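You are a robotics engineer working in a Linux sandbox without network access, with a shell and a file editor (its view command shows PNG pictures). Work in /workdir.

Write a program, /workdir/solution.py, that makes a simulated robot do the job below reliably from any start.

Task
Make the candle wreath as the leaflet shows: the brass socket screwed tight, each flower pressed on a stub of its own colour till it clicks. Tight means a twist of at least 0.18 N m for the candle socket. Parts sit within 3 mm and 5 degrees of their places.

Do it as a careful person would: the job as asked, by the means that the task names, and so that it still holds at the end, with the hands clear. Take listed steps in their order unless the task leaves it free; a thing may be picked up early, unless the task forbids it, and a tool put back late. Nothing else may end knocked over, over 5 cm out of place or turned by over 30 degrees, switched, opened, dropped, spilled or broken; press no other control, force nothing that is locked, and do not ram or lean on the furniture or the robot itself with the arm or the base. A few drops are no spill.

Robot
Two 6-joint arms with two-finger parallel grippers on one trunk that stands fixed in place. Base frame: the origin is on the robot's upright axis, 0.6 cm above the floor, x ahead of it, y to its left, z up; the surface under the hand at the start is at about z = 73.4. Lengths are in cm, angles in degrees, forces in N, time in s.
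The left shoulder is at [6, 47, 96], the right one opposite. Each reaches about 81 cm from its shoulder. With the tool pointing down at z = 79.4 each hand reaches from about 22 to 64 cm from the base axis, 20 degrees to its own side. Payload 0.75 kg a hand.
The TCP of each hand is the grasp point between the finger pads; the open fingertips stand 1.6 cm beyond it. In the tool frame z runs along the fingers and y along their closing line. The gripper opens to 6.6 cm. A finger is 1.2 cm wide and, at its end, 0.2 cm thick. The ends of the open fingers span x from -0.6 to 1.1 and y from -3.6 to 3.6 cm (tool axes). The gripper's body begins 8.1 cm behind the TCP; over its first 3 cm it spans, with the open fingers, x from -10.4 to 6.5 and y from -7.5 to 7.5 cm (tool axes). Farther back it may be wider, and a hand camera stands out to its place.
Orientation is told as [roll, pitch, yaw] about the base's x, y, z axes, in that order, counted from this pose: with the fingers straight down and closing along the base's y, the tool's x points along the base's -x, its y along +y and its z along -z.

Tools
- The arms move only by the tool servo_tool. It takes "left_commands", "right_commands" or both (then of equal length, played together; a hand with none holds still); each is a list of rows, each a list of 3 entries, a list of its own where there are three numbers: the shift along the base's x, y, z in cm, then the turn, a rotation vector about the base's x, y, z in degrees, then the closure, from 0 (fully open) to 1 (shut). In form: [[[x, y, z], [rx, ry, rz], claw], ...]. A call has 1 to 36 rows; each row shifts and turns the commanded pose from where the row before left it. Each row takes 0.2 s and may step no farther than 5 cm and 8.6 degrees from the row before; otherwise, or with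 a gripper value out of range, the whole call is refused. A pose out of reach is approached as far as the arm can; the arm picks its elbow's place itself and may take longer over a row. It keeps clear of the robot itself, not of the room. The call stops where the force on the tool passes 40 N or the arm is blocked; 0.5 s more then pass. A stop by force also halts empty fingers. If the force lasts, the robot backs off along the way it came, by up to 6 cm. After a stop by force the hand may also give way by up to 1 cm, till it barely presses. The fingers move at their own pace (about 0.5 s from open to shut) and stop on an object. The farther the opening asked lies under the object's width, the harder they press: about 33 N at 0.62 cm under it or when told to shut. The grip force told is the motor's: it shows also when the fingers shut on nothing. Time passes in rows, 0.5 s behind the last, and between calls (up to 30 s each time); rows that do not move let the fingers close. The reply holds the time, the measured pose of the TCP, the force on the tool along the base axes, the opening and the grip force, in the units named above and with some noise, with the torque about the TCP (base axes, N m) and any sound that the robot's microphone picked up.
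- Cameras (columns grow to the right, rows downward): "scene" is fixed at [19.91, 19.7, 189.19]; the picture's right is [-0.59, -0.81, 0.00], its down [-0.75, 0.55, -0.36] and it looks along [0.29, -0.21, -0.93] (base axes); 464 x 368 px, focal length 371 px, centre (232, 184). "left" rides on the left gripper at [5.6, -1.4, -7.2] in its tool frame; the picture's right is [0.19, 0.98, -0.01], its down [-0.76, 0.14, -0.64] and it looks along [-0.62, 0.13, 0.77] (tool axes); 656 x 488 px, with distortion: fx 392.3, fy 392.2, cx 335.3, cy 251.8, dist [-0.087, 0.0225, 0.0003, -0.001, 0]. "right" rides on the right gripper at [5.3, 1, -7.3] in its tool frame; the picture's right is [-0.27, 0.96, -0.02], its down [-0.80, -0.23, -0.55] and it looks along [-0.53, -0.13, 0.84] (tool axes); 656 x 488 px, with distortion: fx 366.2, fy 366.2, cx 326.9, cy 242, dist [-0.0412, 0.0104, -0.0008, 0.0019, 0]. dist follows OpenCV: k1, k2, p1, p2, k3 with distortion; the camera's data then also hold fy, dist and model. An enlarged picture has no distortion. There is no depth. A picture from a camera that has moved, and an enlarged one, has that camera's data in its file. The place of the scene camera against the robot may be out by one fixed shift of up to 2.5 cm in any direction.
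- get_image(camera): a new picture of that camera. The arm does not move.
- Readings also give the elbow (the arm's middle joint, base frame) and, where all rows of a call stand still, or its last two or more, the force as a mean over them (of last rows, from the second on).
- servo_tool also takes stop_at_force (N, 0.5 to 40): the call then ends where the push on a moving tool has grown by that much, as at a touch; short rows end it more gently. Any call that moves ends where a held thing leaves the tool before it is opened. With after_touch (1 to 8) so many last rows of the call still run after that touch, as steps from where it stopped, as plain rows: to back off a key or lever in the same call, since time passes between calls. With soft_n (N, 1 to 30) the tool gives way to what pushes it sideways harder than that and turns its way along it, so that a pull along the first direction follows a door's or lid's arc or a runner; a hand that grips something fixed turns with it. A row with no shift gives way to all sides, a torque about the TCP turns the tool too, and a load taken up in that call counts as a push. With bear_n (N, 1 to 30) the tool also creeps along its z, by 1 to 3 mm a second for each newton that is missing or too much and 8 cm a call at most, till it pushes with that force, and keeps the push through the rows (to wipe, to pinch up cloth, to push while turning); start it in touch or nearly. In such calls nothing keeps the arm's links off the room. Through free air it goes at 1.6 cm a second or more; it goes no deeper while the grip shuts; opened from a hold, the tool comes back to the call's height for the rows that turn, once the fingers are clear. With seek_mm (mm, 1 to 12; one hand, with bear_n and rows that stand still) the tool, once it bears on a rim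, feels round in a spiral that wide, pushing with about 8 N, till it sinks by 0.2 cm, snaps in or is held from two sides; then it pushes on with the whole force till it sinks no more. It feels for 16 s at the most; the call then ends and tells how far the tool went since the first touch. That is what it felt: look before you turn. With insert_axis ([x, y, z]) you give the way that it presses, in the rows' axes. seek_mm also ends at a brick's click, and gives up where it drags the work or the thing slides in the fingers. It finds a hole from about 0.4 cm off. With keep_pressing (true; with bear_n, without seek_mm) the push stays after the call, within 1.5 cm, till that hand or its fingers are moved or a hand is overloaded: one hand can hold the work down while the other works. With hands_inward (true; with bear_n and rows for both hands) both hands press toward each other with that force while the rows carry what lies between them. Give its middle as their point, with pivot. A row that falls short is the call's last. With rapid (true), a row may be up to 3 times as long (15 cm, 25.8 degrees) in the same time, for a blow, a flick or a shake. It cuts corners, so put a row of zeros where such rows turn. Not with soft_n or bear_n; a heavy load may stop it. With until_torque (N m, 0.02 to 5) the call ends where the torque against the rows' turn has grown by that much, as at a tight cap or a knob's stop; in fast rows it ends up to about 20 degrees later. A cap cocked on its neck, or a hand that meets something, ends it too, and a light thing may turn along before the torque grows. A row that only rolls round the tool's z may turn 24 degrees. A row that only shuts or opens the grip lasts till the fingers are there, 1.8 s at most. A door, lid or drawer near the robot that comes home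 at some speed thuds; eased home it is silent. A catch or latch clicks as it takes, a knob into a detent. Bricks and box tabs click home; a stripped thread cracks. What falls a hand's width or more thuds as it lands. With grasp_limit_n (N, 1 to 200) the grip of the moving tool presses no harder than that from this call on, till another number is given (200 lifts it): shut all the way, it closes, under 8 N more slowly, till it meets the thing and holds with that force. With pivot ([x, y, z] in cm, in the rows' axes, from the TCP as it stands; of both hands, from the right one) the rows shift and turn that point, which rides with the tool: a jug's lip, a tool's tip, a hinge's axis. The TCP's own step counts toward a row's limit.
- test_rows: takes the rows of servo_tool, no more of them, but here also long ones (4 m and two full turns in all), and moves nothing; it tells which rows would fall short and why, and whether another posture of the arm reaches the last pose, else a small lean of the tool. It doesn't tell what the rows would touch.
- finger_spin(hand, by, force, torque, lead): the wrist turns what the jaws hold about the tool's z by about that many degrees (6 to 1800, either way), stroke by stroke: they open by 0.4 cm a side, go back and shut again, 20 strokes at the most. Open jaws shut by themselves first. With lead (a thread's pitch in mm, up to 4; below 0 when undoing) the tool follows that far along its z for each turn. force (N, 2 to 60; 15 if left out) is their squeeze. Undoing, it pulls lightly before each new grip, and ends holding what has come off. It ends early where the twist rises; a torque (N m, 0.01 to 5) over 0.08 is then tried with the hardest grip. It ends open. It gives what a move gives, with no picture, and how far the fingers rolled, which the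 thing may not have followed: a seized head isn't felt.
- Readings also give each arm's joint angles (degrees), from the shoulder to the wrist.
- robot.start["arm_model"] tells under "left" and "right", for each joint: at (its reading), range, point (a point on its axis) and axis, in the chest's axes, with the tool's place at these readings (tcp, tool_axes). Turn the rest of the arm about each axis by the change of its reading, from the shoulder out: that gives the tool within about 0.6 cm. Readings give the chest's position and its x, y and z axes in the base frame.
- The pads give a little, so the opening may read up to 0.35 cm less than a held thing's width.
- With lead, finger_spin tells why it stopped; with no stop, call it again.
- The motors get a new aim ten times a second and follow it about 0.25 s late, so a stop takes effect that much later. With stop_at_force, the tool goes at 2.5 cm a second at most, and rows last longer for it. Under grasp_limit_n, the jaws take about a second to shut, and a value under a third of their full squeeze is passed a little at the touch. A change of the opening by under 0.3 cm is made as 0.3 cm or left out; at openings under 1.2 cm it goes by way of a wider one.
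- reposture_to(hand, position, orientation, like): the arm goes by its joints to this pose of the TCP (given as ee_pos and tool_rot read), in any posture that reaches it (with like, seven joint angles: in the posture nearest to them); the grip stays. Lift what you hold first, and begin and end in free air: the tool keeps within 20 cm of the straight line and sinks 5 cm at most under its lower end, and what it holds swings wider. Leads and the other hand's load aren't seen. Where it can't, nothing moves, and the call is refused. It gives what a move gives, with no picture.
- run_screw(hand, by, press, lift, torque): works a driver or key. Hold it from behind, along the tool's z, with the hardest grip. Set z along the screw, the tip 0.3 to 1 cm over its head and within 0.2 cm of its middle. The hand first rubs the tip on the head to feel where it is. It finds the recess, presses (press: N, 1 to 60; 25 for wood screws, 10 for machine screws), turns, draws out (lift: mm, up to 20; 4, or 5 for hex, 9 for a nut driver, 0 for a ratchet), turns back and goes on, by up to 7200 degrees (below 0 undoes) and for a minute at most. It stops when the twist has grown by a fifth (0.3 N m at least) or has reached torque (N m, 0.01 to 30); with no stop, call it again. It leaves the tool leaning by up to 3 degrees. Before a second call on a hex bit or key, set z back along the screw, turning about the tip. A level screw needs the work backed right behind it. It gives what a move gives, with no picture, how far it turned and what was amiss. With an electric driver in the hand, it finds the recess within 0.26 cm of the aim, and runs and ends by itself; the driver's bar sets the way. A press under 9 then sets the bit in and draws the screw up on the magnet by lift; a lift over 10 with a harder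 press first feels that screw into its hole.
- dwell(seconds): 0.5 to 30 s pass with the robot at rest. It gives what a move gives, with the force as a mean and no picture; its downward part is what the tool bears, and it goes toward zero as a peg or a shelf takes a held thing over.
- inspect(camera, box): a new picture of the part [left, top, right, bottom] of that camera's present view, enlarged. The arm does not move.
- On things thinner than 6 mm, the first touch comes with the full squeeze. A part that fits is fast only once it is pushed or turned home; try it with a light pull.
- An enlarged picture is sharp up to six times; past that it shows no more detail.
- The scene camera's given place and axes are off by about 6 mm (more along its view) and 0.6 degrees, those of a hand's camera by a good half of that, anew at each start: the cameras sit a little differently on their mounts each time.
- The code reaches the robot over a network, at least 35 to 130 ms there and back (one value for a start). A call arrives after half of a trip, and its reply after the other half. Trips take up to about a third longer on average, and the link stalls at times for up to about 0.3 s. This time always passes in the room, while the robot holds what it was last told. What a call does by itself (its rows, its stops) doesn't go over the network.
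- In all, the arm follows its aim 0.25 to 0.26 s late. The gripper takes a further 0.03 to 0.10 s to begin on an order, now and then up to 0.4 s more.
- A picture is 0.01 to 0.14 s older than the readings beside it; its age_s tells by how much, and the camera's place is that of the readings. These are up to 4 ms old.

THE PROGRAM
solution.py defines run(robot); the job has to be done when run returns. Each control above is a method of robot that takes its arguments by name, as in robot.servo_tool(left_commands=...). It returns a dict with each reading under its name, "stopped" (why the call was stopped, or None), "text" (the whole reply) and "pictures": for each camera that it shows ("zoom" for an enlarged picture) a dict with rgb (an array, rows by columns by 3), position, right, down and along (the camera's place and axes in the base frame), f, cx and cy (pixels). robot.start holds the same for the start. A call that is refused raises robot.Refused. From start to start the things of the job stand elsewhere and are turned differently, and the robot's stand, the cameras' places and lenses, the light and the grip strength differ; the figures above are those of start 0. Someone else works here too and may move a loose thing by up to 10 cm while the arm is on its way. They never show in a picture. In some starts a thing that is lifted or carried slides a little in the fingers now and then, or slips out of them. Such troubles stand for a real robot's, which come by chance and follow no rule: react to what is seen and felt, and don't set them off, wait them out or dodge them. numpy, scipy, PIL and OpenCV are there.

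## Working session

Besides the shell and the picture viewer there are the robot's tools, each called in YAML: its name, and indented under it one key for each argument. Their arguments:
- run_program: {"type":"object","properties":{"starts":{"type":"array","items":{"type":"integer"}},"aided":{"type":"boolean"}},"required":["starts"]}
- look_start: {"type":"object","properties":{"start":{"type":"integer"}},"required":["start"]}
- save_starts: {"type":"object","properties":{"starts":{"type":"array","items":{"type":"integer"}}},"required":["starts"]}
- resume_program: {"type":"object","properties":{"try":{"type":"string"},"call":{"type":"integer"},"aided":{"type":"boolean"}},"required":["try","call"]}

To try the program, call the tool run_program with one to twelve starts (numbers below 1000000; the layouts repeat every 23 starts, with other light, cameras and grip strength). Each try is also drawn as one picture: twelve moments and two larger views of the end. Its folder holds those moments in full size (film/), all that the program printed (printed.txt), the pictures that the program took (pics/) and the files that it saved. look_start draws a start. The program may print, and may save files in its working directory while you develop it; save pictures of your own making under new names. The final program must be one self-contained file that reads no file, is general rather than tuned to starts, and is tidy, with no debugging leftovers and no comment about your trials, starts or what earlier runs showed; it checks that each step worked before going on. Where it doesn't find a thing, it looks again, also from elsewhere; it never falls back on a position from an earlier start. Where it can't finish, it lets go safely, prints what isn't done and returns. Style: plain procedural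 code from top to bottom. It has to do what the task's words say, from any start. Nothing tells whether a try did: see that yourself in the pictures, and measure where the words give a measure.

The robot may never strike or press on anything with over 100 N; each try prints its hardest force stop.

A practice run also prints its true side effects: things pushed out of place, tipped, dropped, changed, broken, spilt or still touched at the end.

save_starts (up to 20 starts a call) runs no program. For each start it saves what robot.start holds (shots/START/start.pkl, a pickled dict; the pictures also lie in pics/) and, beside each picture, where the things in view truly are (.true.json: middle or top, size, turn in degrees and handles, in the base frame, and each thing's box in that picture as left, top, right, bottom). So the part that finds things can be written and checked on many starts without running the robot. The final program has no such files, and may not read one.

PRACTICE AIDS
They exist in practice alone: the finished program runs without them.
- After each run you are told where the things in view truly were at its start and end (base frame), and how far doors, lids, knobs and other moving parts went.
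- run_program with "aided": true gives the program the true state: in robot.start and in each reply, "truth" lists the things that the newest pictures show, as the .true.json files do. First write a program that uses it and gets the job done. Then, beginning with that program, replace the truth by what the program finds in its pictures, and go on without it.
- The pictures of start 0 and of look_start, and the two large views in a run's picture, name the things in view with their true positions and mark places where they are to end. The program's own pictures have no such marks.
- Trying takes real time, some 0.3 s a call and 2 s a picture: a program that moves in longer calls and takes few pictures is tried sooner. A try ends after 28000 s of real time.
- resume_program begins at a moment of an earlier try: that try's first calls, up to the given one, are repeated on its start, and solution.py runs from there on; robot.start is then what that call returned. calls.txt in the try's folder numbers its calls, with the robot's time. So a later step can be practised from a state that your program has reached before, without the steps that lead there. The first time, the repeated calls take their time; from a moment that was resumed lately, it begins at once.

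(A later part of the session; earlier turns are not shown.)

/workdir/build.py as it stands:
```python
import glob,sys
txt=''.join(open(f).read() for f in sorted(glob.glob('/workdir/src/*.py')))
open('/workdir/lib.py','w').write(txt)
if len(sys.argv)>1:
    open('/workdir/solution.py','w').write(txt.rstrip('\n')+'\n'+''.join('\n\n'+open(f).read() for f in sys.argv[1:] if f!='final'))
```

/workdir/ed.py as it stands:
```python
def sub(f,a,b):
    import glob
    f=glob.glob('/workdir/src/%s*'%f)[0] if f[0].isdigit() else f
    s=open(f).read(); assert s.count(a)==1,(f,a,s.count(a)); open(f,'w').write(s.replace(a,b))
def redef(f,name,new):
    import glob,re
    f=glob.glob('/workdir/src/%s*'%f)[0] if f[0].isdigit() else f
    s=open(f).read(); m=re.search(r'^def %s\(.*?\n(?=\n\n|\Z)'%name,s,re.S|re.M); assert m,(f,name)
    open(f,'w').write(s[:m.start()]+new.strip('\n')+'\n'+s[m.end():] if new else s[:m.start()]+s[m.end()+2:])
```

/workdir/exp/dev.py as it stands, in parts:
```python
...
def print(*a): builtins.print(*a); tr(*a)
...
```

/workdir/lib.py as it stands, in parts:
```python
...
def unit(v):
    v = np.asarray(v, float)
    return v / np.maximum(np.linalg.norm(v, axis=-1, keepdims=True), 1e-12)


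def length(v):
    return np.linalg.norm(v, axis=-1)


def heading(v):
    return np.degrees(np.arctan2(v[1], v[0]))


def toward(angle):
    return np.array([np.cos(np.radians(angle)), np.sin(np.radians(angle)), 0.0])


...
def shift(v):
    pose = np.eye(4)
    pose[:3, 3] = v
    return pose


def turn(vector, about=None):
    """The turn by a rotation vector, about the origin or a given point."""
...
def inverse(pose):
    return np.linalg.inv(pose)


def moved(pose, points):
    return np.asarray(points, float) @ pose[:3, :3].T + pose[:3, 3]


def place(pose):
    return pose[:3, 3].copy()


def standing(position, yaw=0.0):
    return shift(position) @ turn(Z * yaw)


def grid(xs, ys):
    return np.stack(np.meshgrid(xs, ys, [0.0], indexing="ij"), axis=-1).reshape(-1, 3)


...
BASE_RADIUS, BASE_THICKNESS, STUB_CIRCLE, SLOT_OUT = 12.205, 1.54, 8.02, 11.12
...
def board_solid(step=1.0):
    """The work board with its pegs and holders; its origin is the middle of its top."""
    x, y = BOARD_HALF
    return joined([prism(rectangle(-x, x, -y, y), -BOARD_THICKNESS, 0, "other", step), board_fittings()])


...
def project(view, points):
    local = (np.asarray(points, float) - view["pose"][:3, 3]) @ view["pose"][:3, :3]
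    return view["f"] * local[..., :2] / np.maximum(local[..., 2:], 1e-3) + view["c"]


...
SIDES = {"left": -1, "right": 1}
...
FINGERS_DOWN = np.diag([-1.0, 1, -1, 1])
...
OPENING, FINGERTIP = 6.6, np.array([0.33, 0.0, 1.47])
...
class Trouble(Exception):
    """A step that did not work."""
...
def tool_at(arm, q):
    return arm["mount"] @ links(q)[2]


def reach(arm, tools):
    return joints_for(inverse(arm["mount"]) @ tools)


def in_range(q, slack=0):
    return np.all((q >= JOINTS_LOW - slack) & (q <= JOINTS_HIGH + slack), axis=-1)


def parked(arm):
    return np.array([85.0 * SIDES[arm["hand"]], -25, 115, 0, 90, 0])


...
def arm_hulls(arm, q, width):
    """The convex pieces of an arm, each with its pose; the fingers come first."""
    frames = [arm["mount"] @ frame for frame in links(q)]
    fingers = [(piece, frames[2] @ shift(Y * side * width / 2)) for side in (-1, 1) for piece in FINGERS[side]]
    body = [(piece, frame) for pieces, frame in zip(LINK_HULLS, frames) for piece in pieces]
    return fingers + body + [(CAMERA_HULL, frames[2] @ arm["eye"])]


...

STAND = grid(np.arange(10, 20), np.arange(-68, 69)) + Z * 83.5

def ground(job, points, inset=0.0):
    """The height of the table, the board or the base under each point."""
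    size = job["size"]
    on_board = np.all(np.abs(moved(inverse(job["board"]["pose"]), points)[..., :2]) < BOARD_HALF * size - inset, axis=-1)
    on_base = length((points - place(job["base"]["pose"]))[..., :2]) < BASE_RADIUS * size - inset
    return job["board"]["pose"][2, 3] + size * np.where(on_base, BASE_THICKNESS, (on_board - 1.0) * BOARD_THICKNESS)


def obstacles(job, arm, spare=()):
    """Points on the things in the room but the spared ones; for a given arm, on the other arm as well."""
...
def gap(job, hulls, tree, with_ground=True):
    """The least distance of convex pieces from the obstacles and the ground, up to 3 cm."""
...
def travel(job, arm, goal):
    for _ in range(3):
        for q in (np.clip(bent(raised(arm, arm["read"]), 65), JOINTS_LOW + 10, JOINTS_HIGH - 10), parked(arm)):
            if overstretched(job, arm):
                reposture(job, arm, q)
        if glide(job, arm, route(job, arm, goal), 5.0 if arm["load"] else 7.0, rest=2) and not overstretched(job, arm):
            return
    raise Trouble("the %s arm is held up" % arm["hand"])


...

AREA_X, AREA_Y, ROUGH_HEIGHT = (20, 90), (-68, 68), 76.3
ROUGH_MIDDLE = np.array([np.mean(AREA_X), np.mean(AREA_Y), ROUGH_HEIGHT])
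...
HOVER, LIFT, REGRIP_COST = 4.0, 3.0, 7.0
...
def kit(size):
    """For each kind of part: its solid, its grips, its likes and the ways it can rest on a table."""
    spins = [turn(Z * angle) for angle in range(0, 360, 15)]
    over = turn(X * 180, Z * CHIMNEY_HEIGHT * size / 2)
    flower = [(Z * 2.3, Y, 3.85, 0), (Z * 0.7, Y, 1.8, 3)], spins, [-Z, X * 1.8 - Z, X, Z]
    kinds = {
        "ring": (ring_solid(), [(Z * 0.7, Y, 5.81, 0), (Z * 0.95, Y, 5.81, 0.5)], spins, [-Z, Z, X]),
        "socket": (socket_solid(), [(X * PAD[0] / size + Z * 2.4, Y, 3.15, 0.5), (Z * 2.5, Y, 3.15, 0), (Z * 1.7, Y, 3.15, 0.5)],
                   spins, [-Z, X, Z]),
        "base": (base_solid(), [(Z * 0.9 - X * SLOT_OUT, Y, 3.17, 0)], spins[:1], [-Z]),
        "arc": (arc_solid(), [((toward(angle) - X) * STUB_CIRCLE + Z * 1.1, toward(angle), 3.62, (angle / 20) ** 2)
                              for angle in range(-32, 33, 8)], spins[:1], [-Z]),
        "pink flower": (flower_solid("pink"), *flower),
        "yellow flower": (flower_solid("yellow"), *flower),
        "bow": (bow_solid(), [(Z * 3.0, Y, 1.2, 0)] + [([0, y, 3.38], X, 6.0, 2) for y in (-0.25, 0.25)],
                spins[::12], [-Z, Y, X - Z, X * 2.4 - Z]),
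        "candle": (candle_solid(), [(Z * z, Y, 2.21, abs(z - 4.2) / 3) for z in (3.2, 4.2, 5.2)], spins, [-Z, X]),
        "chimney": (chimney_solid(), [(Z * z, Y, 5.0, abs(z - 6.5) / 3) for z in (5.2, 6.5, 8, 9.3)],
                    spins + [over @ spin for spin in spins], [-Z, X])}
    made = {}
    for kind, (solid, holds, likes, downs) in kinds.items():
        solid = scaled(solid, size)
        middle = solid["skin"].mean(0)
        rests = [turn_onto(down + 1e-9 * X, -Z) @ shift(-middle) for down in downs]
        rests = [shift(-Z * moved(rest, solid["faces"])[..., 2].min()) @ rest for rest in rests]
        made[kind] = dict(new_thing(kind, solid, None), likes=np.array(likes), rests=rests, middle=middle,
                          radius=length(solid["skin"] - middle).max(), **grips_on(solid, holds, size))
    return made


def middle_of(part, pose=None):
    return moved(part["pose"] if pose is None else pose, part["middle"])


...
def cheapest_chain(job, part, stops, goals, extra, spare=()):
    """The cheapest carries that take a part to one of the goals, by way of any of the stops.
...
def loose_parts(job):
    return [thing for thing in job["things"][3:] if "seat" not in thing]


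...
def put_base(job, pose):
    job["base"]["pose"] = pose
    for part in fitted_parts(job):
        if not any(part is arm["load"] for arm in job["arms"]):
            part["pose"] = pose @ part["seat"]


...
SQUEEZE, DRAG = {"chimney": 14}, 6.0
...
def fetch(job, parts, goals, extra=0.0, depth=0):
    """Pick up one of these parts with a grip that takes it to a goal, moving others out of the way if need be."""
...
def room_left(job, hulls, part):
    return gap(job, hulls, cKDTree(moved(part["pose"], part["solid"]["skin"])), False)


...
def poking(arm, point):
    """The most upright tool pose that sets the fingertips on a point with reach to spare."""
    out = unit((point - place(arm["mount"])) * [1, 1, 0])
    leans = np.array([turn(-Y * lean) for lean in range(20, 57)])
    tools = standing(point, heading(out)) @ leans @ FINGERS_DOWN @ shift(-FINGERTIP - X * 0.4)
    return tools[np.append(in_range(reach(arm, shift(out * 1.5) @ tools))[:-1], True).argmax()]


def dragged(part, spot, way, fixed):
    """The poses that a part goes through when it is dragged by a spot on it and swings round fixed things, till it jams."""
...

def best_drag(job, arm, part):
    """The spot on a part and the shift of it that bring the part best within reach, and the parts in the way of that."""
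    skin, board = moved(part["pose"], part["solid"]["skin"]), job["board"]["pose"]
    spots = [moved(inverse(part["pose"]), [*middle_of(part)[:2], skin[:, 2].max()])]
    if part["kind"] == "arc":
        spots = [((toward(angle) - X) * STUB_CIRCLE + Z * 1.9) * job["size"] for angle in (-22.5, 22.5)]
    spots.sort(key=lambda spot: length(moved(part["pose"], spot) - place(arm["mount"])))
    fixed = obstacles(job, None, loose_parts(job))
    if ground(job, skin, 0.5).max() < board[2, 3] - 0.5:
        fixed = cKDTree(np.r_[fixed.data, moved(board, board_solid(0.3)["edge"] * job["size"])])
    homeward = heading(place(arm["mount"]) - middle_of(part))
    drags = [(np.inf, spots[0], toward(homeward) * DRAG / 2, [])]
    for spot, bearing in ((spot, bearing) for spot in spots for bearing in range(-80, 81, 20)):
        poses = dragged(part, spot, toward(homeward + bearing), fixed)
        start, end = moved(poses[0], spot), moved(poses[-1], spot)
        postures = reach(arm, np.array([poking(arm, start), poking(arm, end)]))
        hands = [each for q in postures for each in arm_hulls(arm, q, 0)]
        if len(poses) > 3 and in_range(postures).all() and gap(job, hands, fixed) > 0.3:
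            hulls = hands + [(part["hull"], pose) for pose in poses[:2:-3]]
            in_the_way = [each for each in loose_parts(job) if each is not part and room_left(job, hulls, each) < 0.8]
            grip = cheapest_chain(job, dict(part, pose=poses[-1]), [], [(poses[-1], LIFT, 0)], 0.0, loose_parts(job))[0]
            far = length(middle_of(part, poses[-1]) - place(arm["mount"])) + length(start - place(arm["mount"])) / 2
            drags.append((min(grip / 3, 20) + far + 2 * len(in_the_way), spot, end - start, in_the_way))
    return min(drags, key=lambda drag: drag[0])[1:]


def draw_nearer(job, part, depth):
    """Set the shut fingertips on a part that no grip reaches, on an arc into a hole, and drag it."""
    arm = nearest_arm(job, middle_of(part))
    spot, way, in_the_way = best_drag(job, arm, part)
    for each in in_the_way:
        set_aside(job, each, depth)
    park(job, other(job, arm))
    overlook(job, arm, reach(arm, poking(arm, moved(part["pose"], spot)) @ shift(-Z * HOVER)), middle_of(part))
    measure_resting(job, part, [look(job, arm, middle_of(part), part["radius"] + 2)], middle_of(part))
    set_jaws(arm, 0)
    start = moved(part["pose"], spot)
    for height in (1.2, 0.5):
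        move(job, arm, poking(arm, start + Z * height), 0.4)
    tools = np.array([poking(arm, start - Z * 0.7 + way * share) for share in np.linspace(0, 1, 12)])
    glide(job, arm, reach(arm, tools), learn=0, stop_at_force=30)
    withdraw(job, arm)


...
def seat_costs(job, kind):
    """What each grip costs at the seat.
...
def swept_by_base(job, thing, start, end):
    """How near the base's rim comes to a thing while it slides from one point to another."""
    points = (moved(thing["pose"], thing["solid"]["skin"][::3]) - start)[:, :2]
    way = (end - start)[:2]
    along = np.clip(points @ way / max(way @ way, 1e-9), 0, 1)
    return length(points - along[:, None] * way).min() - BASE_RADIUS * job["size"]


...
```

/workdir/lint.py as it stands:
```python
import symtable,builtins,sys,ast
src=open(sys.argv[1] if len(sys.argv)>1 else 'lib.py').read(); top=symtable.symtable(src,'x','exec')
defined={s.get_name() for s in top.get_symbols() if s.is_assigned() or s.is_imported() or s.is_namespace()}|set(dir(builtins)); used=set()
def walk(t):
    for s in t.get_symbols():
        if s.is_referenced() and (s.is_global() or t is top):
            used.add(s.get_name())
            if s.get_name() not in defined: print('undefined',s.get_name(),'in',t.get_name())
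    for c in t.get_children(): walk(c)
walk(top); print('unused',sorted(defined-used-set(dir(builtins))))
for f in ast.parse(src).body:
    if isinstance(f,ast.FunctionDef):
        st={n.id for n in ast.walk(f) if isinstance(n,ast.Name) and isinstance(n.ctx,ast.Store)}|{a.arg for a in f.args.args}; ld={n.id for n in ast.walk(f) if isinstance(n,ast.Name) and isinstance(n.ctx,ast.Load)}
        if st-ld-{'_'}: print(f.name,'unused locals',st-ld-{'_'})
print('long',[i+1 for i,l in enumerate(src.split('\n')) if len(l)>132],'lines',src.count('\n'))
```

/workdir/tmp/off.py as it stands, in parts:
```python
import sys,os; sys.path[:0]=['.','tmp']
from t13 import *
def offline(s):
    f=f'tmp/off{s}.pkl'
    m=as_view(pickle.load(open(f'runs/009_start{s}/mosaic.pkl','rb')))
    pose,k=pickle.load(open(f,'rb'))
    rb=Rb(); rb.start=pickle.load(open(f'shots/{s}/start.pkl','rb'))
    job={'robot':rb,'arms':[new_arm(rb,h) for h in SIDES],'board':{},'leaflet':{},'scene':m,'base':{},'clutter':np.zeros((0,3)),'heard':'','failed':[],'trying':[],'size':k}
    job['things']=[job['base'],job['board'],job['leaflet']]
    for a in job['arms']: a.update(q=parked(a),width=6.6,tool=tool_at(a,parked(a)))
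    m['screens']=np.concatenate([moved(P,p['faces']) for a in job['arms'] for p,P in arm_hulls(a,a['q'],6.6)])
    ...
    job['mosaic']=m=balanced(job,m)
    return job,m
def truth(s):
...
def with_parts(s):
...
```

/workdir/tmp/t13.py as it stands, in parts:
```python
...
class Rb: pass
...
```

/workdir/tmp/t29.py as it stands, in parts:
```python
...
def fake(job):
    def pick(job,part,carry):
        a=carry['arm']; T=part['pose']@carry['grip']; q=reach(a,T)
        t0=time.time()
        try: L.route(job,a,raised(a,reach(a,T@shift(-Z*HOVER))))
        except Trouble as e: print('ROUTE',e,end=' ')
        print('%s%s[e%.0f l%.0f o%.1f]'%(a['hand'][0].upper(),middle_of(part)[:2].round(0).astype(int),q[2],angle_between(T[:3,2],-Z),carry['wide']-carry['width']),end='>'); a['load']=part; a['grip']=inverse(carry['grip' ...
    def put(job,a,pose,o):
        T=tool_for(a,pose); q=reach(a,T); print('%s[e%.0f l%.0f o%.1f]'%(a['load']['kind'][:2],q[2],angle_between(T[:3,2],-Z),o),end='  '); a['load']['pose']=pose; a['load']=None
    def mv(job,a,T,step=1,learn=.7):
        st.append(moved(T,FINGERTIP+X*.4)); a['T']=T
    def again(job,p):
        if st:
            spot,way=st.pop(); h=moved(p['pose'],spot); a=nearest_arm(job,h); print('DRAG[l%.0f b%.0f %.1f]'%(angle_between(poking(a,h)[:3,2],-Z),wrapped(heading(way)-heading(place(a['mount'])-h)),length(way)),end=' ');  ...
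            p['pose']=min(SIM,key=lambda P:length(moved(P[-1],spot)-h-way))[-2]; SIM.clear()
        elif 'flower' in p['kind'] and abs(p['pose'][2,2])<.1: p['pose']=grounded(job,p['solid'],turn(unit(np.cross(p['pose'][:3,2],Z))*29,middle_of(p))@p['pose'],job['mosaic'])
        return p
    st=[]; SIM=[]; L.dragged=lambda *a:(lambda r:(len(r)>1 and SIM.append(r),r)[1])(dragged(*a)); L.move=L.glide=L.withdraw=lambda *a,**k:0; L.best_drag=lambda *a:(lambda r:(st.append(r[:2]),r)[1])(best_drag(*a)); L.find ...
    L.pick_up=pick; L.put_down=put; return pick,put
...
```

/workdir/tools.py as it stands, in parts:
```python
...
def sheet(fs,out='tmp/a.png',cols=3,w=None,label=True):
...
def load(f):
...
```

```bash
cd /workdir && cat src/30_vision.py; sed -n 1,103p src/25_models.py | grep -n "def \|^[A-Z]"
```

```text
# ---------------------------------------------------------------- fitting solids to pictures
# A view holds a picture ("rgb"), its camera's pose and pinhole ("f", "c") and the triangles of
# whatever is known to stand in the way ("screens").

SHOWN = 0.25


def as_view(picture):
    pose = shift(picture["position"])
    axes = np.array([picture["right"], picture["down"], picture["along"]], float).T
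    pose[:3, :3] = Rotation.from_matrix(axes).as_matrix()
    return {"rgb": np.asarray(picture["rgb"], np.uint8), "pose": pose, "f": float(picture["f"]),
            "c": np.array([picture["cx"], picture["cy"]], float) - 0.5, "screens": np.zeros((0, 3, 3))}


def project(view, points):
    local = (np.asarray(points, float) - view["pose"][:3, 3]) @ view["pose"][:3, :3]
    return view["f"] * local[..., :2] / np.maximum(local[..., 2:], 1e-3) + view["c"]


def on_level(view, pixels, height):
    """Where the rays through these pixels meet a level plane."""
    flat = (np.asarray(pixels, float) - view["c"]) / view["f"]
    rays = np.concatenate([flat, np.ones_like(flat[..., :1])], axis=-1) @ view["pose"][:3, :3].T
    eye = place(view["pose"])
    return eye + rays * (height - eye[2]) / np.minimum(rays[..., 2:], -1e-3)


def in_picture(view, pixels, border=2):
    rows, columns = view["rgb"].shape[:2]
    return np.all((pixels >= border) & (pixels <= [columns - 1 - border, rows - 1 - border]), axis=-1)


def sample(image, pixels):
    count = pixels.size // 2
    values = cv2.remap(image, np.resize(pixels.astype(np.float32), (count // 256 + 1, 256, 2)), None, cv2.INTER_LINEAR)
    return values.reshape(-1, *image.shape[2:])[:count].reshape(pixels.shape[:-1] + image.shape[2:])


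def hidden(eye, points, faces, slack=0.12):
    """Which points lie behind any of the triangles."""
    behind = np.zeros(len(points), bool)
    a, b, c = corners = (faces - eye).transpose(1, 0, 2)
    middle = corners.mean(0)
    radius = length(corners - middle).max(0) / length(middle)
    spread, middle = np.where(radius < 1, np.arcsin(np.minimum(radius, 1)), np.pi), unit(middle)
    sides = np.array([np.cross(b, c), np.cross(c, a), np.cross(a, b)])
    volume = (sides[2] * c).sum(1)
    sides = (sides / np.where(np.abs(volume) < 1e-9, 1e-9, volume)[:, None]).astype(np.float32)
    for first in range(0, len(points), 150):
        rays = points[first:first + 150] - eye
        axis = unit(unit(rays).mean(0))
        cone = np.arccos(np.clip((unit(rays) @ axis).min(), -1, 1))
        near = np.arccos(np.clip(middle @ axis, -1, 1)) < cone + spread
        u, v, w = sides[:, near] @ (rays - slack * unit(rays)).T.astype(np.float32)
        behind[first:first + 150] = ((u > 0) & (v > 0) & (w > 0) & (u + v + w > 1)).any(0)
    return behind


def outline(solid, pose, view):
    """The visible edge points of a solid, with their normals in the picture and their lengths."""
    eye = moved(inverse(pose), place(view["pose"]))
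    look = unit(eye - solid["edge"])
    one, two = (look * solid["one"]).sum(1), (look * solid["two"]).sum(1)
    i = np.flatnonzero((one * two < 0) | (solid["sharp"] & (one > 0.08) & (two > 0.08)))
    i = i[in_picture(view, project(view, moved(pose, solid["edge"][i])))]
    i = i[~hidden(eye, solid["edge"][i] + 0.02 * unit(solid["one"][i] + solid["two"][i]), solid["faces"])]
    i = i[~hidden(place(view["pose"]), moved(pose, solid["edge"][i]), view["screens"])]
    points = moved(pose, solid["edge"][i])
    run = project(view, points + 0.01 * solid["span"][i] @ pose[:3, :3].T) - project(view, points)
    weight = length(np.cross(solid["span"][i], look[i])) * np.where(one[i] * two[i] < 0, 1.0, 0.6)
    return points, unit(run[:, ::-1] * [1, -1]), np.minimum(weight, 0.3)


def close_up(view, points, margin, detail):
    """The part of a view around these points, at no more than detail pixels a cm, with its edge maps."""
    per_cm = view["f"] / length(points.mean(0) - place(view["pose"]))
    pixels = project(view, points)
    size = np.array(view["rgb"].shape[1::-1])
    low = np.clip(pixels.min(0) - margin * per_cm - 6, 0, size - 16).astype(int)
    high = np.clip(pixels.max(0) + margin * per_cm + 6, low + 16, size).astype(int)
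    rgb = view["rgb"][low[1]:high[1], low[0]:high[0]]
    factor = min(1.0, max(detail / per_cm, 8 / (high - low).min()))
    if factor < 1:
        rgb = cv2.resize(rgb, None, fx=factor, fy=factor, interpolation=cv2.INTER_AREA)
    lab = cv2.cvtColor(rgb.astype(np.float32) / 255, cv2.COLOR_RGB2Lab) * np.float32([0.7, 1, 1])
    lab = cv2.GaussianBlur(lab, (0, 0), 0.7)
    gx, gy = cv2.Scharr(lab, cv2.CV_32F, 1, 0) / 32, cv2.Scharr(lab, cv2.CV_32F, 0, 1) / 32
    xx, yy, xy = (gx * gx).sum(2), (gy * gy).sum(2), (gx * gy).sum(2)
    edges = np.dstack([xx - yy, 2 * xy])
    faint = np.float32(np.clip(8 * np.percentile(xx + yy, 30), 0.3, 1.5))
    return dict(view, rgb=rgb, f=view["f"] * factor, c=(view["c"] - low + 0.5) * factor - 0.5,
                per_cm=per_cm * factor, edges=edges, ways=edges / (xx + yy + faint)[..., None])


def edge_response(field, pixels, normals):
    """How much of an edge with these normals the field has at these pixels (points by trials)."""
    value = sample(field, pixels)
    nx, ny = normals[:, :1], normals[:, 1:]
    return value[..., 0] * (nx * nx - ny * ny) + value[..., 1] * 2 * nx * ny


def sweep(view, solid, pose, shifts):
    """How well a solid's outline lies on the picture's edges, for each of these shifts."""
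    points, normals, weight = outline(solid, pose, view)
    if len(points) < 5:
        return np.zeros(len(shifts))
    return weight @ edge_response(view["ways"], project(view, points[:, None] + shifts), normals) / weight.sum()


def shown(view, solid, pose):
    """How clearly a view shows a solid's outline at this pose, from about 0 to 1."""
    return sweep(close_up(view, moved(pose, solid["skin"][::5]), 1, 10), solid, pose, np.zeros((1, 3)))[0]


def edges_near(view, pixels, normals, reach):
    """The offsets along the normals at which the picture has edges, and how clear these are."""
    steps = np.arange(-np.ceil(reach) - 1, np.ceil(reach) + 1.1, 0.5)
    across = pixels[:, None] + steps[None, :, None] * normals[:, None]
    height = ndimage.gaussian_filter1d(np.sqrt(np.maximum(edge_response(view["edges"], across, normals), 0)), 1.0)
    left, mid, right = height[:, :-2], height[:, 1:-1], height[:, 2:]
    clear = np.maximum(edge_response(view["ways"], across[:, 1:-1], normals), 0) ** 2 * ((mid > left) & (mid >= right))
    clear *= np.minimum(1, 2.5 * mid / (ndimage.maximum_filter1d(mid, 15) + 1e-6)) ** 2
    offsets = steps[1:-1] + np.clip(0.25 * (right - left) / np.maximum(2 * mid - left - right, 1e-6), -0.25, 0.25)
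    top = np.argsort(-clear, axis=1)[:, :5]
    return np.take_along_axis(offsets, top, 1), np.take_along_axis(clear, top, 1)


def fit(solid, pose, views, spread, frame=None, reach=0.4, detail=45, expected=None):
    """Refine a solid's pose on the edges of the views.

    spread tells how far it may lie from the expected pose: three shifts and three turns in the axes of
    frame and, if given, a change of size. reach is how far the outline may be off at first.
    Returns the pose, the share of the outline found in each view and the covariance in frame's axes.
    """
    spread = np.maximum(np.r_[spread, 0.0][:7], 1e-6)
    frame = shift(place(pose)) if frame is None else frame
    back = inverse(frame)
    state = np.zeros(7) if expected is None else np.r_[untwist(back @ pose @ inverse(expected) @ frame), 0]
    corners = solid["skin"][::max(1, len(solid["skin"]) // 200)]
    shares, stiffness = np.zeros(len(views)), np.diag(spread ** -2.0)
    while True:
        last = reach * detail <= 3.01
        terms = []
        for k, whole in enumerate(views):
            view = close_up(whole, moved(pose, corners), 2 * reach + 0.4, min(detail, max(14, 7 / reach)))
            points, normals, weight = outline(solid, pose, view)
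            if len(points) < 5:
                continue
            pixels = project(view, points)
            width = max(reach * view["per_cm"], 2.5)
            local = moved(back, points)
            nudged = [moved(twist(step), local) for step in np.eye(6) * 1e-3] + [local * 1.001]
            slope = np.array([((project(view, moved(frame, p)) - pixels) * normals).sum(1) * 1e3 for p in nudged]).T
            terms.append((k, slope, *edges_near(view, pixels, normals, 1.5 * width), weight, width))
        change = np.zeros(7)
        for blur in np.geomspace(0.7, 0.3, 8):
            stiffness, pull = np.diag(spread ** -2.0), -state / spread ** 2
            for k, slope, offsets, clear, weight, width in terms:
                miss = (offsets - (slope @ change)[:, None]) / width
                match = clear * np.exp(-0.5 * (miss / blur) ** 2)
                match *= (weight / (match.sum(1) + 0.15) / (blur * width) ** 2 * 3)[:, None]
                stiffness = stiffness + slope.T @ (slope * match.sum(1)[:, None])
                pull = pull + slope.T @ (match * offsets).sum(1)
                shares[k] = weight @ (np.sqrt(clear) * np.exp(-2 * miss ** 2)).max(1) / weight.sum()
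            change = np.linalg.solve(stiffness, pull)
        state += change
        pose = frame @ twist(change) @ np.diag([1 + change[6]] * 3 + [1]) @ back @ pose
        if last:
            return pose, shares, np.linalg.inv(stiffness)[:6, :6]
        reach = max(reach / 2, 3 / detail)


3:BASE_RADIUS, BASE_THICKNESS, STUB_CIRCLE, SLOT_OUT = 12.205, 1.54, 8.02, 11.12
4:STUB_SHOULDER, STUB_TOP, STUD_TOP, SLOT_TOP = 2.34, 3.47, 1.58, 1.33
5:RING_FLOOR, SOCKET_FLOOR, CHIMNEY_HEIGHT = 0.22, 1.84, 10.45
6:STUB_ANGLES = 22.5 + 45.0 * np.arange(8)
7:BOARD_HALF, BOARD_THICKNESS = np.array([15.03, 43.97]), 1.04
10:def slot_block(x, y, height):
15:def base_disc():
19:def base_solid():
28:def board_fittings():
35:def board_solid(step=1.0):
41:def leaflet_solid():
47:def ring_solid():
52:def socket_solid():
57:def arc_solid():
67:def flower_solid(colour):
73:def slab(corners, half, bevel):
84:def bow_solid():
94:def candle_solid():
99:def chimney_solid():
```

```bash
cd /workdir && cat > tmp/vw.py <<'E'
import sys; sys.path[:0]=['.','tmp']
from t13 import *
def views(run):
    f=open(f'runs/{run}/views.pkl','rb')
    while True:
        try: v=pickle.load(f)
        except EOFError: return
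        yield v
def dec(v): return dict(v,rgb=cv2.imdecode(v['rgb'],1))
def jobof(run,k):
    job,n=pickle.load(open(f'runs/{run}/s{k}.pkl','rb')); job['kit']=kit(job['size'])
    for p in job['things'][3:]: p.update(job['kit'][p['kind']],pose=p['pose'])
    return job
E
cat > tmp/t51.py <<'E'
from vw import *
job=jobof('037_start28',10); zt=ground(job,np.array([[20.,0,0]]))[0]; print(zt)
V=[(n,h,dec(v)) for n,h,v,_,_ in views('037_start28') if 646<=n<=658]
ims=[]
def mark(v):
    im=v['rgb'].copy()
    for (x,z,c) in ((17.5,zt,(0,255,0)),(17.5,83.5,(0,255,255)),(19,83.5,(255,0,0))):
        P=np.c_[np.full(141,x),np.arange(-70,71),np.full(141,z)]
        for p in project(v,P):
            if abs(p).max()<5000: cv2.circle(im,tuple(int(a) for a in p),2,c,-1)
    return im
print([(n,h) for n,h,v in V])
m=mark(job['mosaic'])[500:1472,500:1800]
sheet([m]+[mark(v) for n,h,v in V if n in(652,655)]+[mark(dec(v)) for n,h,v,_,_ in views('037_start28') if n==682],cols=2,w=700,label=False)
E
python3 tmp/t51.py
```

```text
74.85208178919373
[(648, 'right'), (650, 'right'), (652, 'right'), (655, 'left'), (657, 'left')]
```

View /workdir/tmp/a.png

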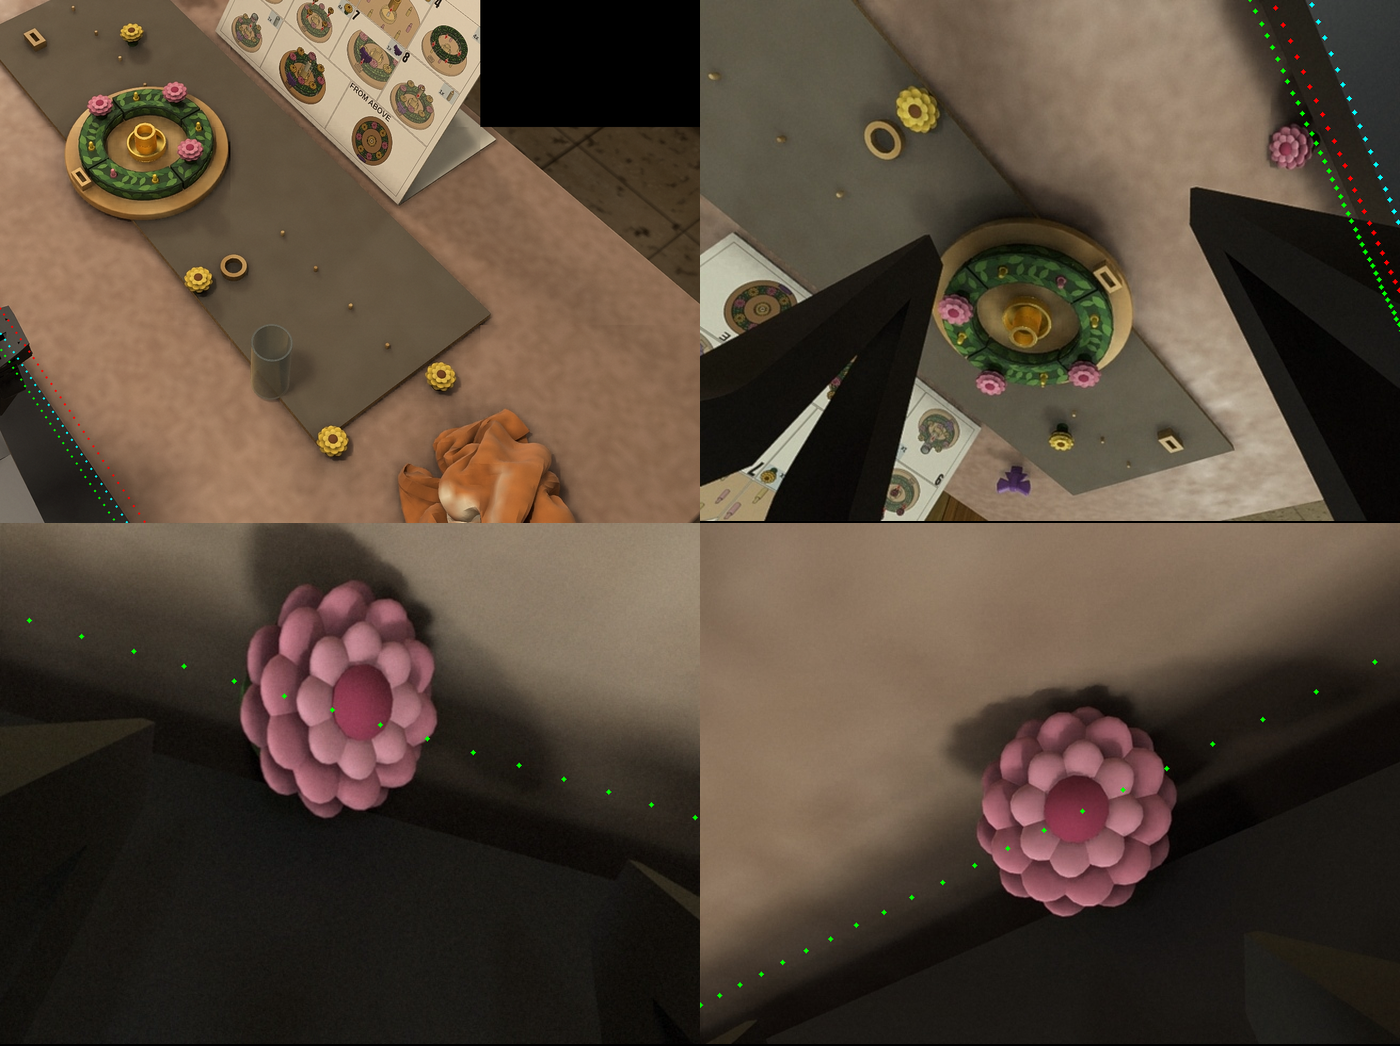

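```bash
cd /workdir && cat > tmp/e.py <<'E'
import sys; sys.path.insert(0,'.')
from ed import *
sub('50','(20, 90), (-68, 68)','(18, 90), (-68, 68)')
sub('45','STAND = grid(np.arange(10, 20), np.arange(-68, 69)) + Z * 83.5','''STAND = np.concatenate([grid([min(18.2 + s, 18.2)], np.arange(-68, 69)) + Z * min(83.5 - s, 83.5) for s in range(-9, 8)])''')
sub('45','5.0 if arm["load"] else 7.0','3.0 if arm["load"] else 7.0')
redef('70','poking','''def poking(arm, point, swing):
    """The most upright tool pose, swung this far round the vertical, that sets the fingertips on a point with reach to spare."""
    out = unit((point - place(arm["mount"])) * [1, 1, 0])
    leans = np.array([turn(-Y * lean) for lean in range(20, 57)])
    tools = standing(point, heading(out) + swing) @ leans @ FINGERS_DOWN @ shift(-FINGERTIP - X * 0.4)
    return tools[sum(in_range(reach(arm, shift(out * spare) @ tools)) for spare in (0, 0.5, 1, 1.5)).argmax()]
''')
redef('70','best_drag','''def best_drag(job, arm, part):
    """The spot on a part, the hand's swing and the shift that bring the part best within reach, and the parts in the way."""
    def hand_at(point, swing):
        q = reach(arm, poking(arm, point, swing))
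        return arm_hulls(arm, q, 0) * bool(in_range(q) and gap(job, arm_hulls(arm, q, 0), fixed) > 0.3)

    skin, board = moved(part["pose"], part["solid"]["skin"]), job["board"]["pose"]
    spots = [moved(inverse(part["pose"]), [*middle_of(part)[:2], skin[:, 2].max()])]
    if part["kind"] == "arc":
        spots = [((toward(angle) - X) * STUB_CIRCLE + Z * 1.9) * job["size"] for angle in (-22.5, 22.5)]
    fixed = obstacles(job, None, loose_parts(job))
    if ground(job, skin, 0.5).max() < board[2, 3] - 0.5:
        fixed = cKDTree(np.r_[fixed.data, moved(board, board_solid(0.3)["edge"] * job["size"])])
    handy, drags = np.array([35, -36 * SIDES[arm["hand"]], board[2, 3]]), []
    homeward = heading(handy - middle_of(part))
    for spot in spots:
        start = moved(part["pose"], spot)
        for swing in [swing for swing in sorted(range(-150, 151, 30), key=abs) if hand_at(start, swing)][:1]:
            stretch = length(start - place(arm["mount"])) / 2
            drags.append((1000 + stretch, spot, swing, toward(homeward) * DRAG / 2, []))
            for bearing in range(-80, 81, 20):
                poses = dragged(part, spot, toward(homeward + bearing), fixed)
                end = moved(poses[-1], spot)
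                if len(poses) > 3 and hand_at(end, swing):
                    hulls = hand_at(start, swing) + hand_at(end, swing) + [(part["hull"], pose) for pose in poses[:2:-3]]
                    in_the_way = [each for each in loose_parts(job) if each is not part and room_left(job, hulls, each) < 0.8]
                    grip = cheapest_chain(job, dict(part, pose=poses[-1]), [], [(poses[-1], LIFT, 0)], 0.0, loose_parts(job))[0]
                    cost = min(grip / 3, 20) + length(middle_of(part, poses[-1]) - handy) + stretch + 2 * len(in_the_way)
                    drags.append((cost, spot, swing, end - start, in_the_way))
    if not drags:
        raise Trouble("no hand gets at the %s" % part["kind"])
    return min(drags, key=lambda drag: drag[0])[1:]
''')
sub('70','spot, way, in_the_way = best_drag','spot, swing, way, in_the_way = best_drag')
sub('70','poking(arm, moved(part["pose"], spot))','poking(arm, moved(part["pose"], spot), swing)')
sub('70','poking(arm, start + Z * height)','poking(arm, start + Z * height, swing)')
sub('70','poking(arm, start - Z * 0.7 + way * share)','poking(arm, start - Z * 0.7 + way * share, swing)')
E
python3 tmp/e.py && python3 build.py && python3 lint.py
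sed -i 's/spot,way=st.pop()/spot,sw,way=st.pop()/; s/poking(a,h)/poking(a,h,sw)/; s/st.append(r\[:2\])/st.append(r[:3])/' tmp/t29.py
cat > tmp/t52.py <<'E'
# parts by the stand: dry run
import sys; A=sys.argv[1:]; sys.argv=sys.argv[:1]
from t29 import *
from vw import jobof
rng=np.random.default_rng(int(A[0]))
for kind in ['bow','pink flower','candle','chimney','bow','pink flower','ring','socket']:
    job=jobof('037_start28',0); fake(job); job['failed']=[]
    for a in job['arms']: a['q']=parked(a); a['tool']=tool_at(a,a['q'])
    p=[e for e in loose_parts(job) if e['kind']==kind][0]; st=[s for s in job['steps'] if s['kind']==kind][0]; put_base(job,st['berth'])
    yaw=rng.uniform(0,360); P=turn(Z*yaw)@p['rests'][1]; x=18.3-moved(P,p['solid']['skin'])[:,0].min()+rng.choice([0,0,2,4]); y=rng.uniform(-35,35)
    p['pose']=shift([x,y,ground(job,np.array([[x,y,0]]))[0]])@P; print(kind,'axis %.0f'%heading(P[:3,2]),'x %.1f y %.0f:'%(x,y),end=' '); t0=time.time()
    try: fetch(job,[p],[(job['base']['pose']@st['seat'],st['lift'],0)],seat_costs(job,kind))
    except Trouble as e: print('TROUBLE',e,end='')
    print(' %.0fs'%(time.time()-t0))
E
python3 tmp/t52.py 1 > tmp/o1.txt 2>&1 & python3 tmp/t52.py 2 > tmp/o2.txt 2>&1; wait; cat tmp/o1.txt tmp/o2.txt | cut -c1-260
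```

```text
unused ['run']
long [] lines 2073
bow axis -86 x 25.1 y -25: R[ 25 -25][e135 l0 o0.7]>bo[e107 l0 o6.6]  L[ 33 -18][e53 l45 o0.9]>bo[e87 l45 o6.6]  L[30 20][e117 l0 o2.0]> 8s
pink flower axis -18 x 24.3 y -13: R[ 24 -13][e97 l46 o2.0]>pi[e86 l15 o5.6]  L[31  0][e90 l22 o2.0]> 1s
candle axis 152 x 22.2 y -6: R[22 -6][e99 l15 o2.0]>ca[e118 l15 o4.1]  R[ 32 -18][e86 l37 o2.0]> 8s
chimney axis -162 x 27.7 y -33: R[ 28 -33][e115 l38 o1.9]> 0s
bow axis 1 x 24.6 y -12: R[ 25 -12][e82 l45 o0.9]>bo[e82 l45 o6.6]  L[29  5][e86 l0 o2.0]> 1s
pink flower axis -76 x 21.8 y -14: R[ 22 -14][e124 l26 o0.7]>pi[e57 l38 o5.6]  L[27 -3][e85 l22 o2.0]> 2s
ring axis 163 x 25.0 y -7: DRAG[l20 b64 6.0] DRAG[l20 b87 6.0] R[ 41 -27][e104 l0 o1.9]>ch[e128 l0 o6.6]  DRAG[l20 b85 6.0] DRAG[l20 b40 3.0] R[ 31 -29][e128 l0 o1.9]>ch[e135 l0 o6.6]  DRAG[l20 b40 6.0] R[ 30 -33][e135 l0 o1.9]>ch[e141 l0 o6.6]  DRAG[l20 b46 6
socket axis 73 x 20.2 y -17: DRAG[l20 b82 6.0] R[ 25 -20][e87 l40 o2.0]>so[e51 l53 o5.0]  L[30 18][e114 l0 o2.0]> 10s
bow axis -176 x 20.4 y 22: L[20 22][e122 l30 o0.9]>bo[e107 l30 o6.6]  L[30 20][e121 l45 o0.9]>bo[e87 l45 o6.6]  L[30 20][e117 l0 o2.0]> 7s
pink flower axis 33 x 20.2 y 7: L[20  7][e110 l39 o2.0]> 0s
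candle axis -98 x 23.7 y -31: R[ 24 -31][e139 l15 o1.3]>ca[e108 l0 o4.1]  R[ 32 -18][e70 l38 o2.0]> 2s
chimney axis 99 x 21.4 y 11: L[21 11][e62 l33 o0.7]> 16s
bow axis -68 x 20.6 y -5: DRAG[l20 b84 6.0] R[26 -7][e116 l37 o0.9]>bo[e42 l53 o6.6]  L[30 20][e117 l0 o2.0]> 6s
pink flower axis -119 x 20.1 y -5: L[20 -5][e70 l26 o1.3]>pi[e107 l22 o3.7]  L[31 20][e120 l38 o2.0]> 3s
ring axis -132 x 25.0 y 13: DRAG[l20 b-52 6.0] DRAG[l20 b-59 6.0] DRAG[l20 b-68 6.0] DRAG[l26 b-77 6.0] DRAG[l26 b-127 4.0] DRAG[l20 b-84 2.4] DRAG[l20 b38 6.0] DRAG[l26 b-155 5.2] DRAG[l20 b-83 2.0] TROUBLE the ring cannot be brought into a fit grip 255s
socket axis 141 x 24.5 y -22: R[ 25 -22][e129 l0 o2.0]>so[e109 l0 o5.0]  L[ 33 -18][e52 l45 o2.0]>so[e73 l45 o5.0]  L[30 18][e114 l0 o2.0]> 3s
```

```bash
cd /workdir && sed -n 1,103p src/25_models.py
```

```text
# ---------------------------------------------------------------- the kit, at its nominal size

BASE_RADIUS, BASE_THICKNESS, STUB_CIRCLE, SLOT_OUT = 12.205, 1.54, 8.02, 11.12
STUB_SHOULDER, STUB_TOP, STUD_TOP, SLOT_TOP = 2.34, 3.47, 1.58, 1.33
RING_FLOOR, SOCKET_FLOOR, CHIMNEY_HEIGHT = 0.22, 1.84, 10.45
STUB_ANGLES = 22.5 + 45.0 * np.arange(8)
BOARD_HALF, BOARD_THICKNESS = np.array([15.03, 43.97]), 1.04


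def slot_block(x, y, height):
    steps = [(x, y, 0), (x, y, height), (0.34, 1.045, height), (0.34, 1.045, 0)]
    return loft([np.c_[rectangle(-x, x, -y, y), [z] * 4] for x, y, z in steps], "wood")


def base_disc():
    return lathe([(BASE_RADIUS, -BASE_THICKNESS), (BASE_RADIUS, 0), (0, 0)], "wood", 120, 0.7)


def base_solid():
    """The wooden base; its origin is the foot of the stud and its slot lies toward -x."""
    stub = lathe([(0, 0), (0.48, 0), (0.48, STUB_SHOULDER), (0.3, STUB_SHOULDER), (0.3, 3.23), (0.18, STUB_TOP),
                  (0, STUB_TOP)], "other", 16)
    stud = lathe([(0, 0), (0.35, 0), (0.35, STUD_TOP), (0, STUD_TOP)], "other", 16)
    stubs = [posed(stub, shift(toward(angle) * STUB_CIRCLE)) for angle in STUB_ANGLES]
    return joined([base_disc(), stud, posed(slot_block(0.78, 1.585, SLOT_TOP), shift(-X * SLOT_OUT))] + stubs)


def board_fittings():
    peg = lathe([(0.28, 0), (0.28, 0.8), (0, 0.8)], "wood", 12)
    cup = lathe([(1.8, 0), (1.8, 1.17), (1.19, 1.17), (1.19, 0)], "wood")
    pegs = [posed(peg, shift([0.49, side * (17.54 + 7.3 * k), 0])) for side in (-1, 1) for k in range(4)]
    return joined(pegs + [posed(cup, shift([-8.52, -18.05, 0])), posed(slot_block(1.1, 1.8, 1.42), shift([-8.5, 36.5, 0]))])


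def board_solid(step=1.0):
    """The work board with its pegs and holders; its origin is the middle of its top."""
    x, y = BOARD_HALF
    return joined([prism(rectangle(-x, x, -y, y), -BOARD_THICKNESS, 0, "other", step), board_fittings()])


def leaflet_solid():
    """The leaflet, leaning back behind the board, in the board's frame."""
    card = prism(rectangle(0, 0.4, -21.1, 21.1), 0, 30.2, "other", 0.7)
    return posed(card, shift([15.6, 0, -0.5]) @ turn(Y * 30.3))


def ring_solid():
    profile = [(0.47, RING_FLOOR), (0.47, 0), (2.905, 0), (2.905, RING_FLOOR), (2.905, 1.31), (2.64, 1.31), (2.64, RING_FLOOR)]
    return lathe(profile + profile[:2], ["foot"] * 3 + ["brass"] * 5, 40)


def socket_solid():
    foot = [(0, 1.5), (0.36, 1.5), (0.36, 0), (1.575, 0), (1.575, 1.87)]
    return lathe(foot + [(1.575, 3.66), (1.19, 3.66), (1.19, SOCKET_FLOOR), (0, SOCKET_FLOOR)], ["foot"] * 4 + ["brass"] * 4, 24)


def arc_solid():
    """A quarter of the wreath; its origin lies under its middle and its outer side toward +x."""
    section = np.array([(6.21, 0), (6.21, 2.1), (9.83, 2.1), (9.83, 0)])
    rings = [section[:, :1] * toward(angle) + section[:, 1:] * Z for angle in np.linspace(-44.2, 44.2, 15)]
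    body = loft([np.tile(rings[0].mean(0), (4, 1))] + rings + [np.tile(rings[-1].mean(0), (4, 1))], "green")
    hole = lathe([(0.66, 2.101), (0.56, 2.101), (0.56, 0), (0.66, 0)], "other", 16, 0.2)
    holes = [posed(hole, shift(toward(angle) * STUB_CIRCLE)) for angle in (-22.5, 22.5)]
    return posed(joined([body] + holes), shift(-X * STUB_CIRCLE))


def flower_solid(colour):
    stem = [(0, 1.1), (0.32, 1.1), (0.32, 0), (0.88, 0), (0.92, 1.31), (1.6, 1.69), (1.3, 1.98)]
    petals = [(1.84, 2.23), (1.2, 2.48), (1.76, 2.73), (0.9, 2.77), (1.24, 2.97), (0.616, 2.99)]
    return lathe(stem + petals + [(0.35, 3.18), (0, 3.22)], ["green"] * 6 + [colour] * 6 + ["other"] * 2, 24)


def slab(corners, half, bevel):
    """A piece of the bow: a convex, counter-clockwise polygon in the x-z plane, with bevelled edges."""
    outer = np.array(corners, float)
    inward = unit(np.roll(outer, -1, 0) - outer)[:, ::-1] * [-1, 1]
    mitre = inward + np.roll(inward, 1, 0)
    inner = outer + bevel * mitre / (mitre * inward).sum(1)[:, None]
    middle = outer * 0 + outer.mean(0)
    layers = [(middle, -half), (inner, -half), (outer, bevel - half), (outer, half - bevel), (inner, half), (middle, half)]
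    return posed(loft([np.c_[ring, [y] * len(ring)] for ring, y in layers], "purple", 0.25), turn(X * 90))


def bow_solid():
    wing = slab([(0.5, 2.9), (2.56, 2.26), (3.0, 3.38), (2.56, 4.6), (0.5, 3.75)], 0.515, 0.13)
    tail = slab([(0.5, 1.87), (1.02, 1.13), (2.07, 1.2), (0.5, 3.14)], 0.27, 0.02)
    knot = [(0.48, 1.1), (0.68, 1.35), (0.68, 3.8), (0.48, 4.05)]
    knot = slab(knot + [(-x, z) for x, z in knot[::-1]], 0.6, 0.2)
    steps = [(0, 0, 0), (0.87, 0.19, 0), (1.005, 0.313, 0.14), (1.005, 0.313, 1.09), (0, 0, 1.09)]
    tab = loft([np.c_[rectangle(-x, x, -y, y), [z] * 4] for x, y, z in steps], "purple", 0.2)
    return joined([knot, tab] + [posed(piece, turn(Z * angle)) for piece in (wing, tail) for angle in (0, 180)])


def candle_solid():
    body = [(0, 0), (0.98, 0), (1.105, 0.12), (1.105, 5.95), (0.915, 6.18), (0.2, 6.18)]
    return lathe(body + [(0.457, 6.8), (0.11, 7.98), (0, 7.98)], ["cream"] * 5 + ["brass"] * 3, 24)


def chimney_solid():
    profile = [(2.27, CHIMNEY_HEIGHT), (2.27, 0), (2.5, 0), (2.5, CHIMNEY_HEIGHT)]
    return lathe(profile + profile[:2], "glass", 40)
```

```bash
cd /workdir && cat > tmp/e.py <<'E'
import sys; sys.path.insert(0,'.')
from ed import *
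sub('60','[(Z * 0.7, Y, 5.81, 0), (Z * 0.95, Y, 5.81, 0.5)]','[(Z * 0.7, Y, 5.81, 0), (Z * 0.95, Y, 5.81, 0.5), (Z * 0.35, Y, 5.81, 2)]')
E
python3 tmp/e.py && python3 build.py && python3 lint.py
cat > tmp/t53.py <<'E'
# parts on other faces: dry run
import sys; A=sys.argv[1:]; sys.argv=sys.argv[:1]
from t29 import *
from vw import jobof
rng=np.random.default_rng(0)
for run in A:
  for kind,face in [('ring',1),('ring',2),('socket',1),('socket',2),('candle',1),('chimney',1)]:
    job=jobof(run,0); fake(job); job['failed']=[]
    for a in job['arms']: a['q']=parked(a); a['tool']=tool_at(a,a['q'])
    p=[e for e in loose_parts(job) if e['kind']==kind][0]; st=[s for s in job['steps'] if s['kind']==kind][0]
    m=middle_of(p); m[2]=ground(job,m[None])[0]; put_base(job,st['berth']); job['things']=[t for i,t in enumerate(job['things']) if i<3 or t is p or swept_by_base(job,t,place(st['berth']),place(st['berth']))>1]
    p['pose']=shift(m)@turn(Z*rng.uniform(0,360))@p['rests'][face]; print(kind,face,end=' '); t0=time.time()
    try: fetch(job,[p],[(job['base']['pose']@st['seat'],st['lift'],0)],seat_costs(job,kind))
    except Trouble as e: print('TROUBLE',e,end='')
    print(' %.0fs'%(time.time()-t0),flush=True)
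E
timeout 400 python3 tmp/t53.py 037_start28 037_start56 > tmp/o1.txt 2>&1 & timeout 400 python3 tmp/t53.py 037_start48 037_start30 > tmp/o2.txt 2>&1; wait; cat tmp/o1.txt tmp/o2.txt | cut -c1-200
```

```text
unused ['run']
long [] lines 2073
ring 1 L[41 25][e101 l45 o1.1]>ri[e91 l45 o6.6]  L[30 20][e130 l45 o1.1]> 17s
ring 2 L[41 25][e123 l45 o1.1]> 2s
socket 1 L[58 43][e68 l0 o2.0]>so[e112 l0 o5.0]  L[30 18][e76 l45 o2.0]>so[e63 l45 o5.0]  L[27 -3][e64 l0 o2.0]> 1s
socket 2 L[58 43][e58 l45 o2.0]>so[e85 l45 o5.0]  L[30 18][e128 l45 o2.0]>so[e63 l45 o5.0]  L[27 -3][e64 l0 o2.0]> 8s
candle 1 L[39  5][e70 l15 o1.3]>ca[e121 l0 o4.1]  L[29 21][e84 l37 o2.0]> 5s
chimney 1 R[ 41 -27][e87 l38 o1.9]> 0s
ring 1 L[50 43][e51 l38 o0.7]>ri[e128 l52 o6.6]  L[30 18][e85 l45 o1.0]> 17s
ring 2 L[50 43][e91 l45 o1.0]> 2s
socket 1 L[47 47][e136 l37 o1.3]>so[e74 l52 o5.0]  L[30 18][e115 l0 o2.0]> 3s
socket 2 L[47 47][e86 l45 o2.0]>so[e87 l45 o5.0]  L[30 18][e128 l45 o2.0]>so[e63 l45 o5.0]  L[27 -3][e65 l0 o2.0]> 6s
candle 1 R[ 41 -12][e90 l30 o1.3]> 0s
chimney 1 R[ 35 -23][e86 l30 o1.8]> 0s
ring 1 L[49 15][e89 l52 o0.9]>ri[e124 l38 o6.6]  L[31 17][e80 l45 o0.9]> 15s
ring 2 L[49 15][e96 l45 o0.9]> 0s
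socket 1 L[53 10][e51 l15 o2.0]>so[e107 l0 o5.1]  R[32 17][e45 l45 o2.0]>so[e61 l45 o5.1]  R[ 27 -13][e108 l0 o2.0]> 1s
socket 2 L[53 10][e41 l45 o2.0]>so[e81 l45 o5.1]  L[32 17][e123 l45 o2.0]>so[e51 l45 o5.1]  R[29  5][e51 l0 o2.0]> 7s
candle 1 R[ 32 -26][e126 l30 o2.0]> 0s
chimney 1 R[ 36 -43][e103 l37 o1.7]> 0s
ring 1 L[46 16][e56 l45 o1.2]>ri[e82 l45 o6.6]  L[31 17][e125 l45 o1.2]> 12s
ring 2 L[46 16][e49 l47 o1.2]> 1s
socket 1 R[37  1][e88 l45 o2.0]>so[e76 l45 o4.9]  R[ 29 -18][e116 l0 o2.0]> 1s
socket 2 L[37  1][e51 l45 o2.0]>so[e86 l45 o4.9]  L[31 18][e126 l45 o2.0]>so[e48 l45 o4.9]  R[ 29 -18][e116 l0 o2.0]> 3s
candle 1 R[39 -8][e93 l15 o1.3]>ca[e118 l0 o4.1]  R[ 28 -18][e107 l37 o2.0]> 9s
chimney 1 R[ 49 -42][e60 l38 o1.9]> 0s
```

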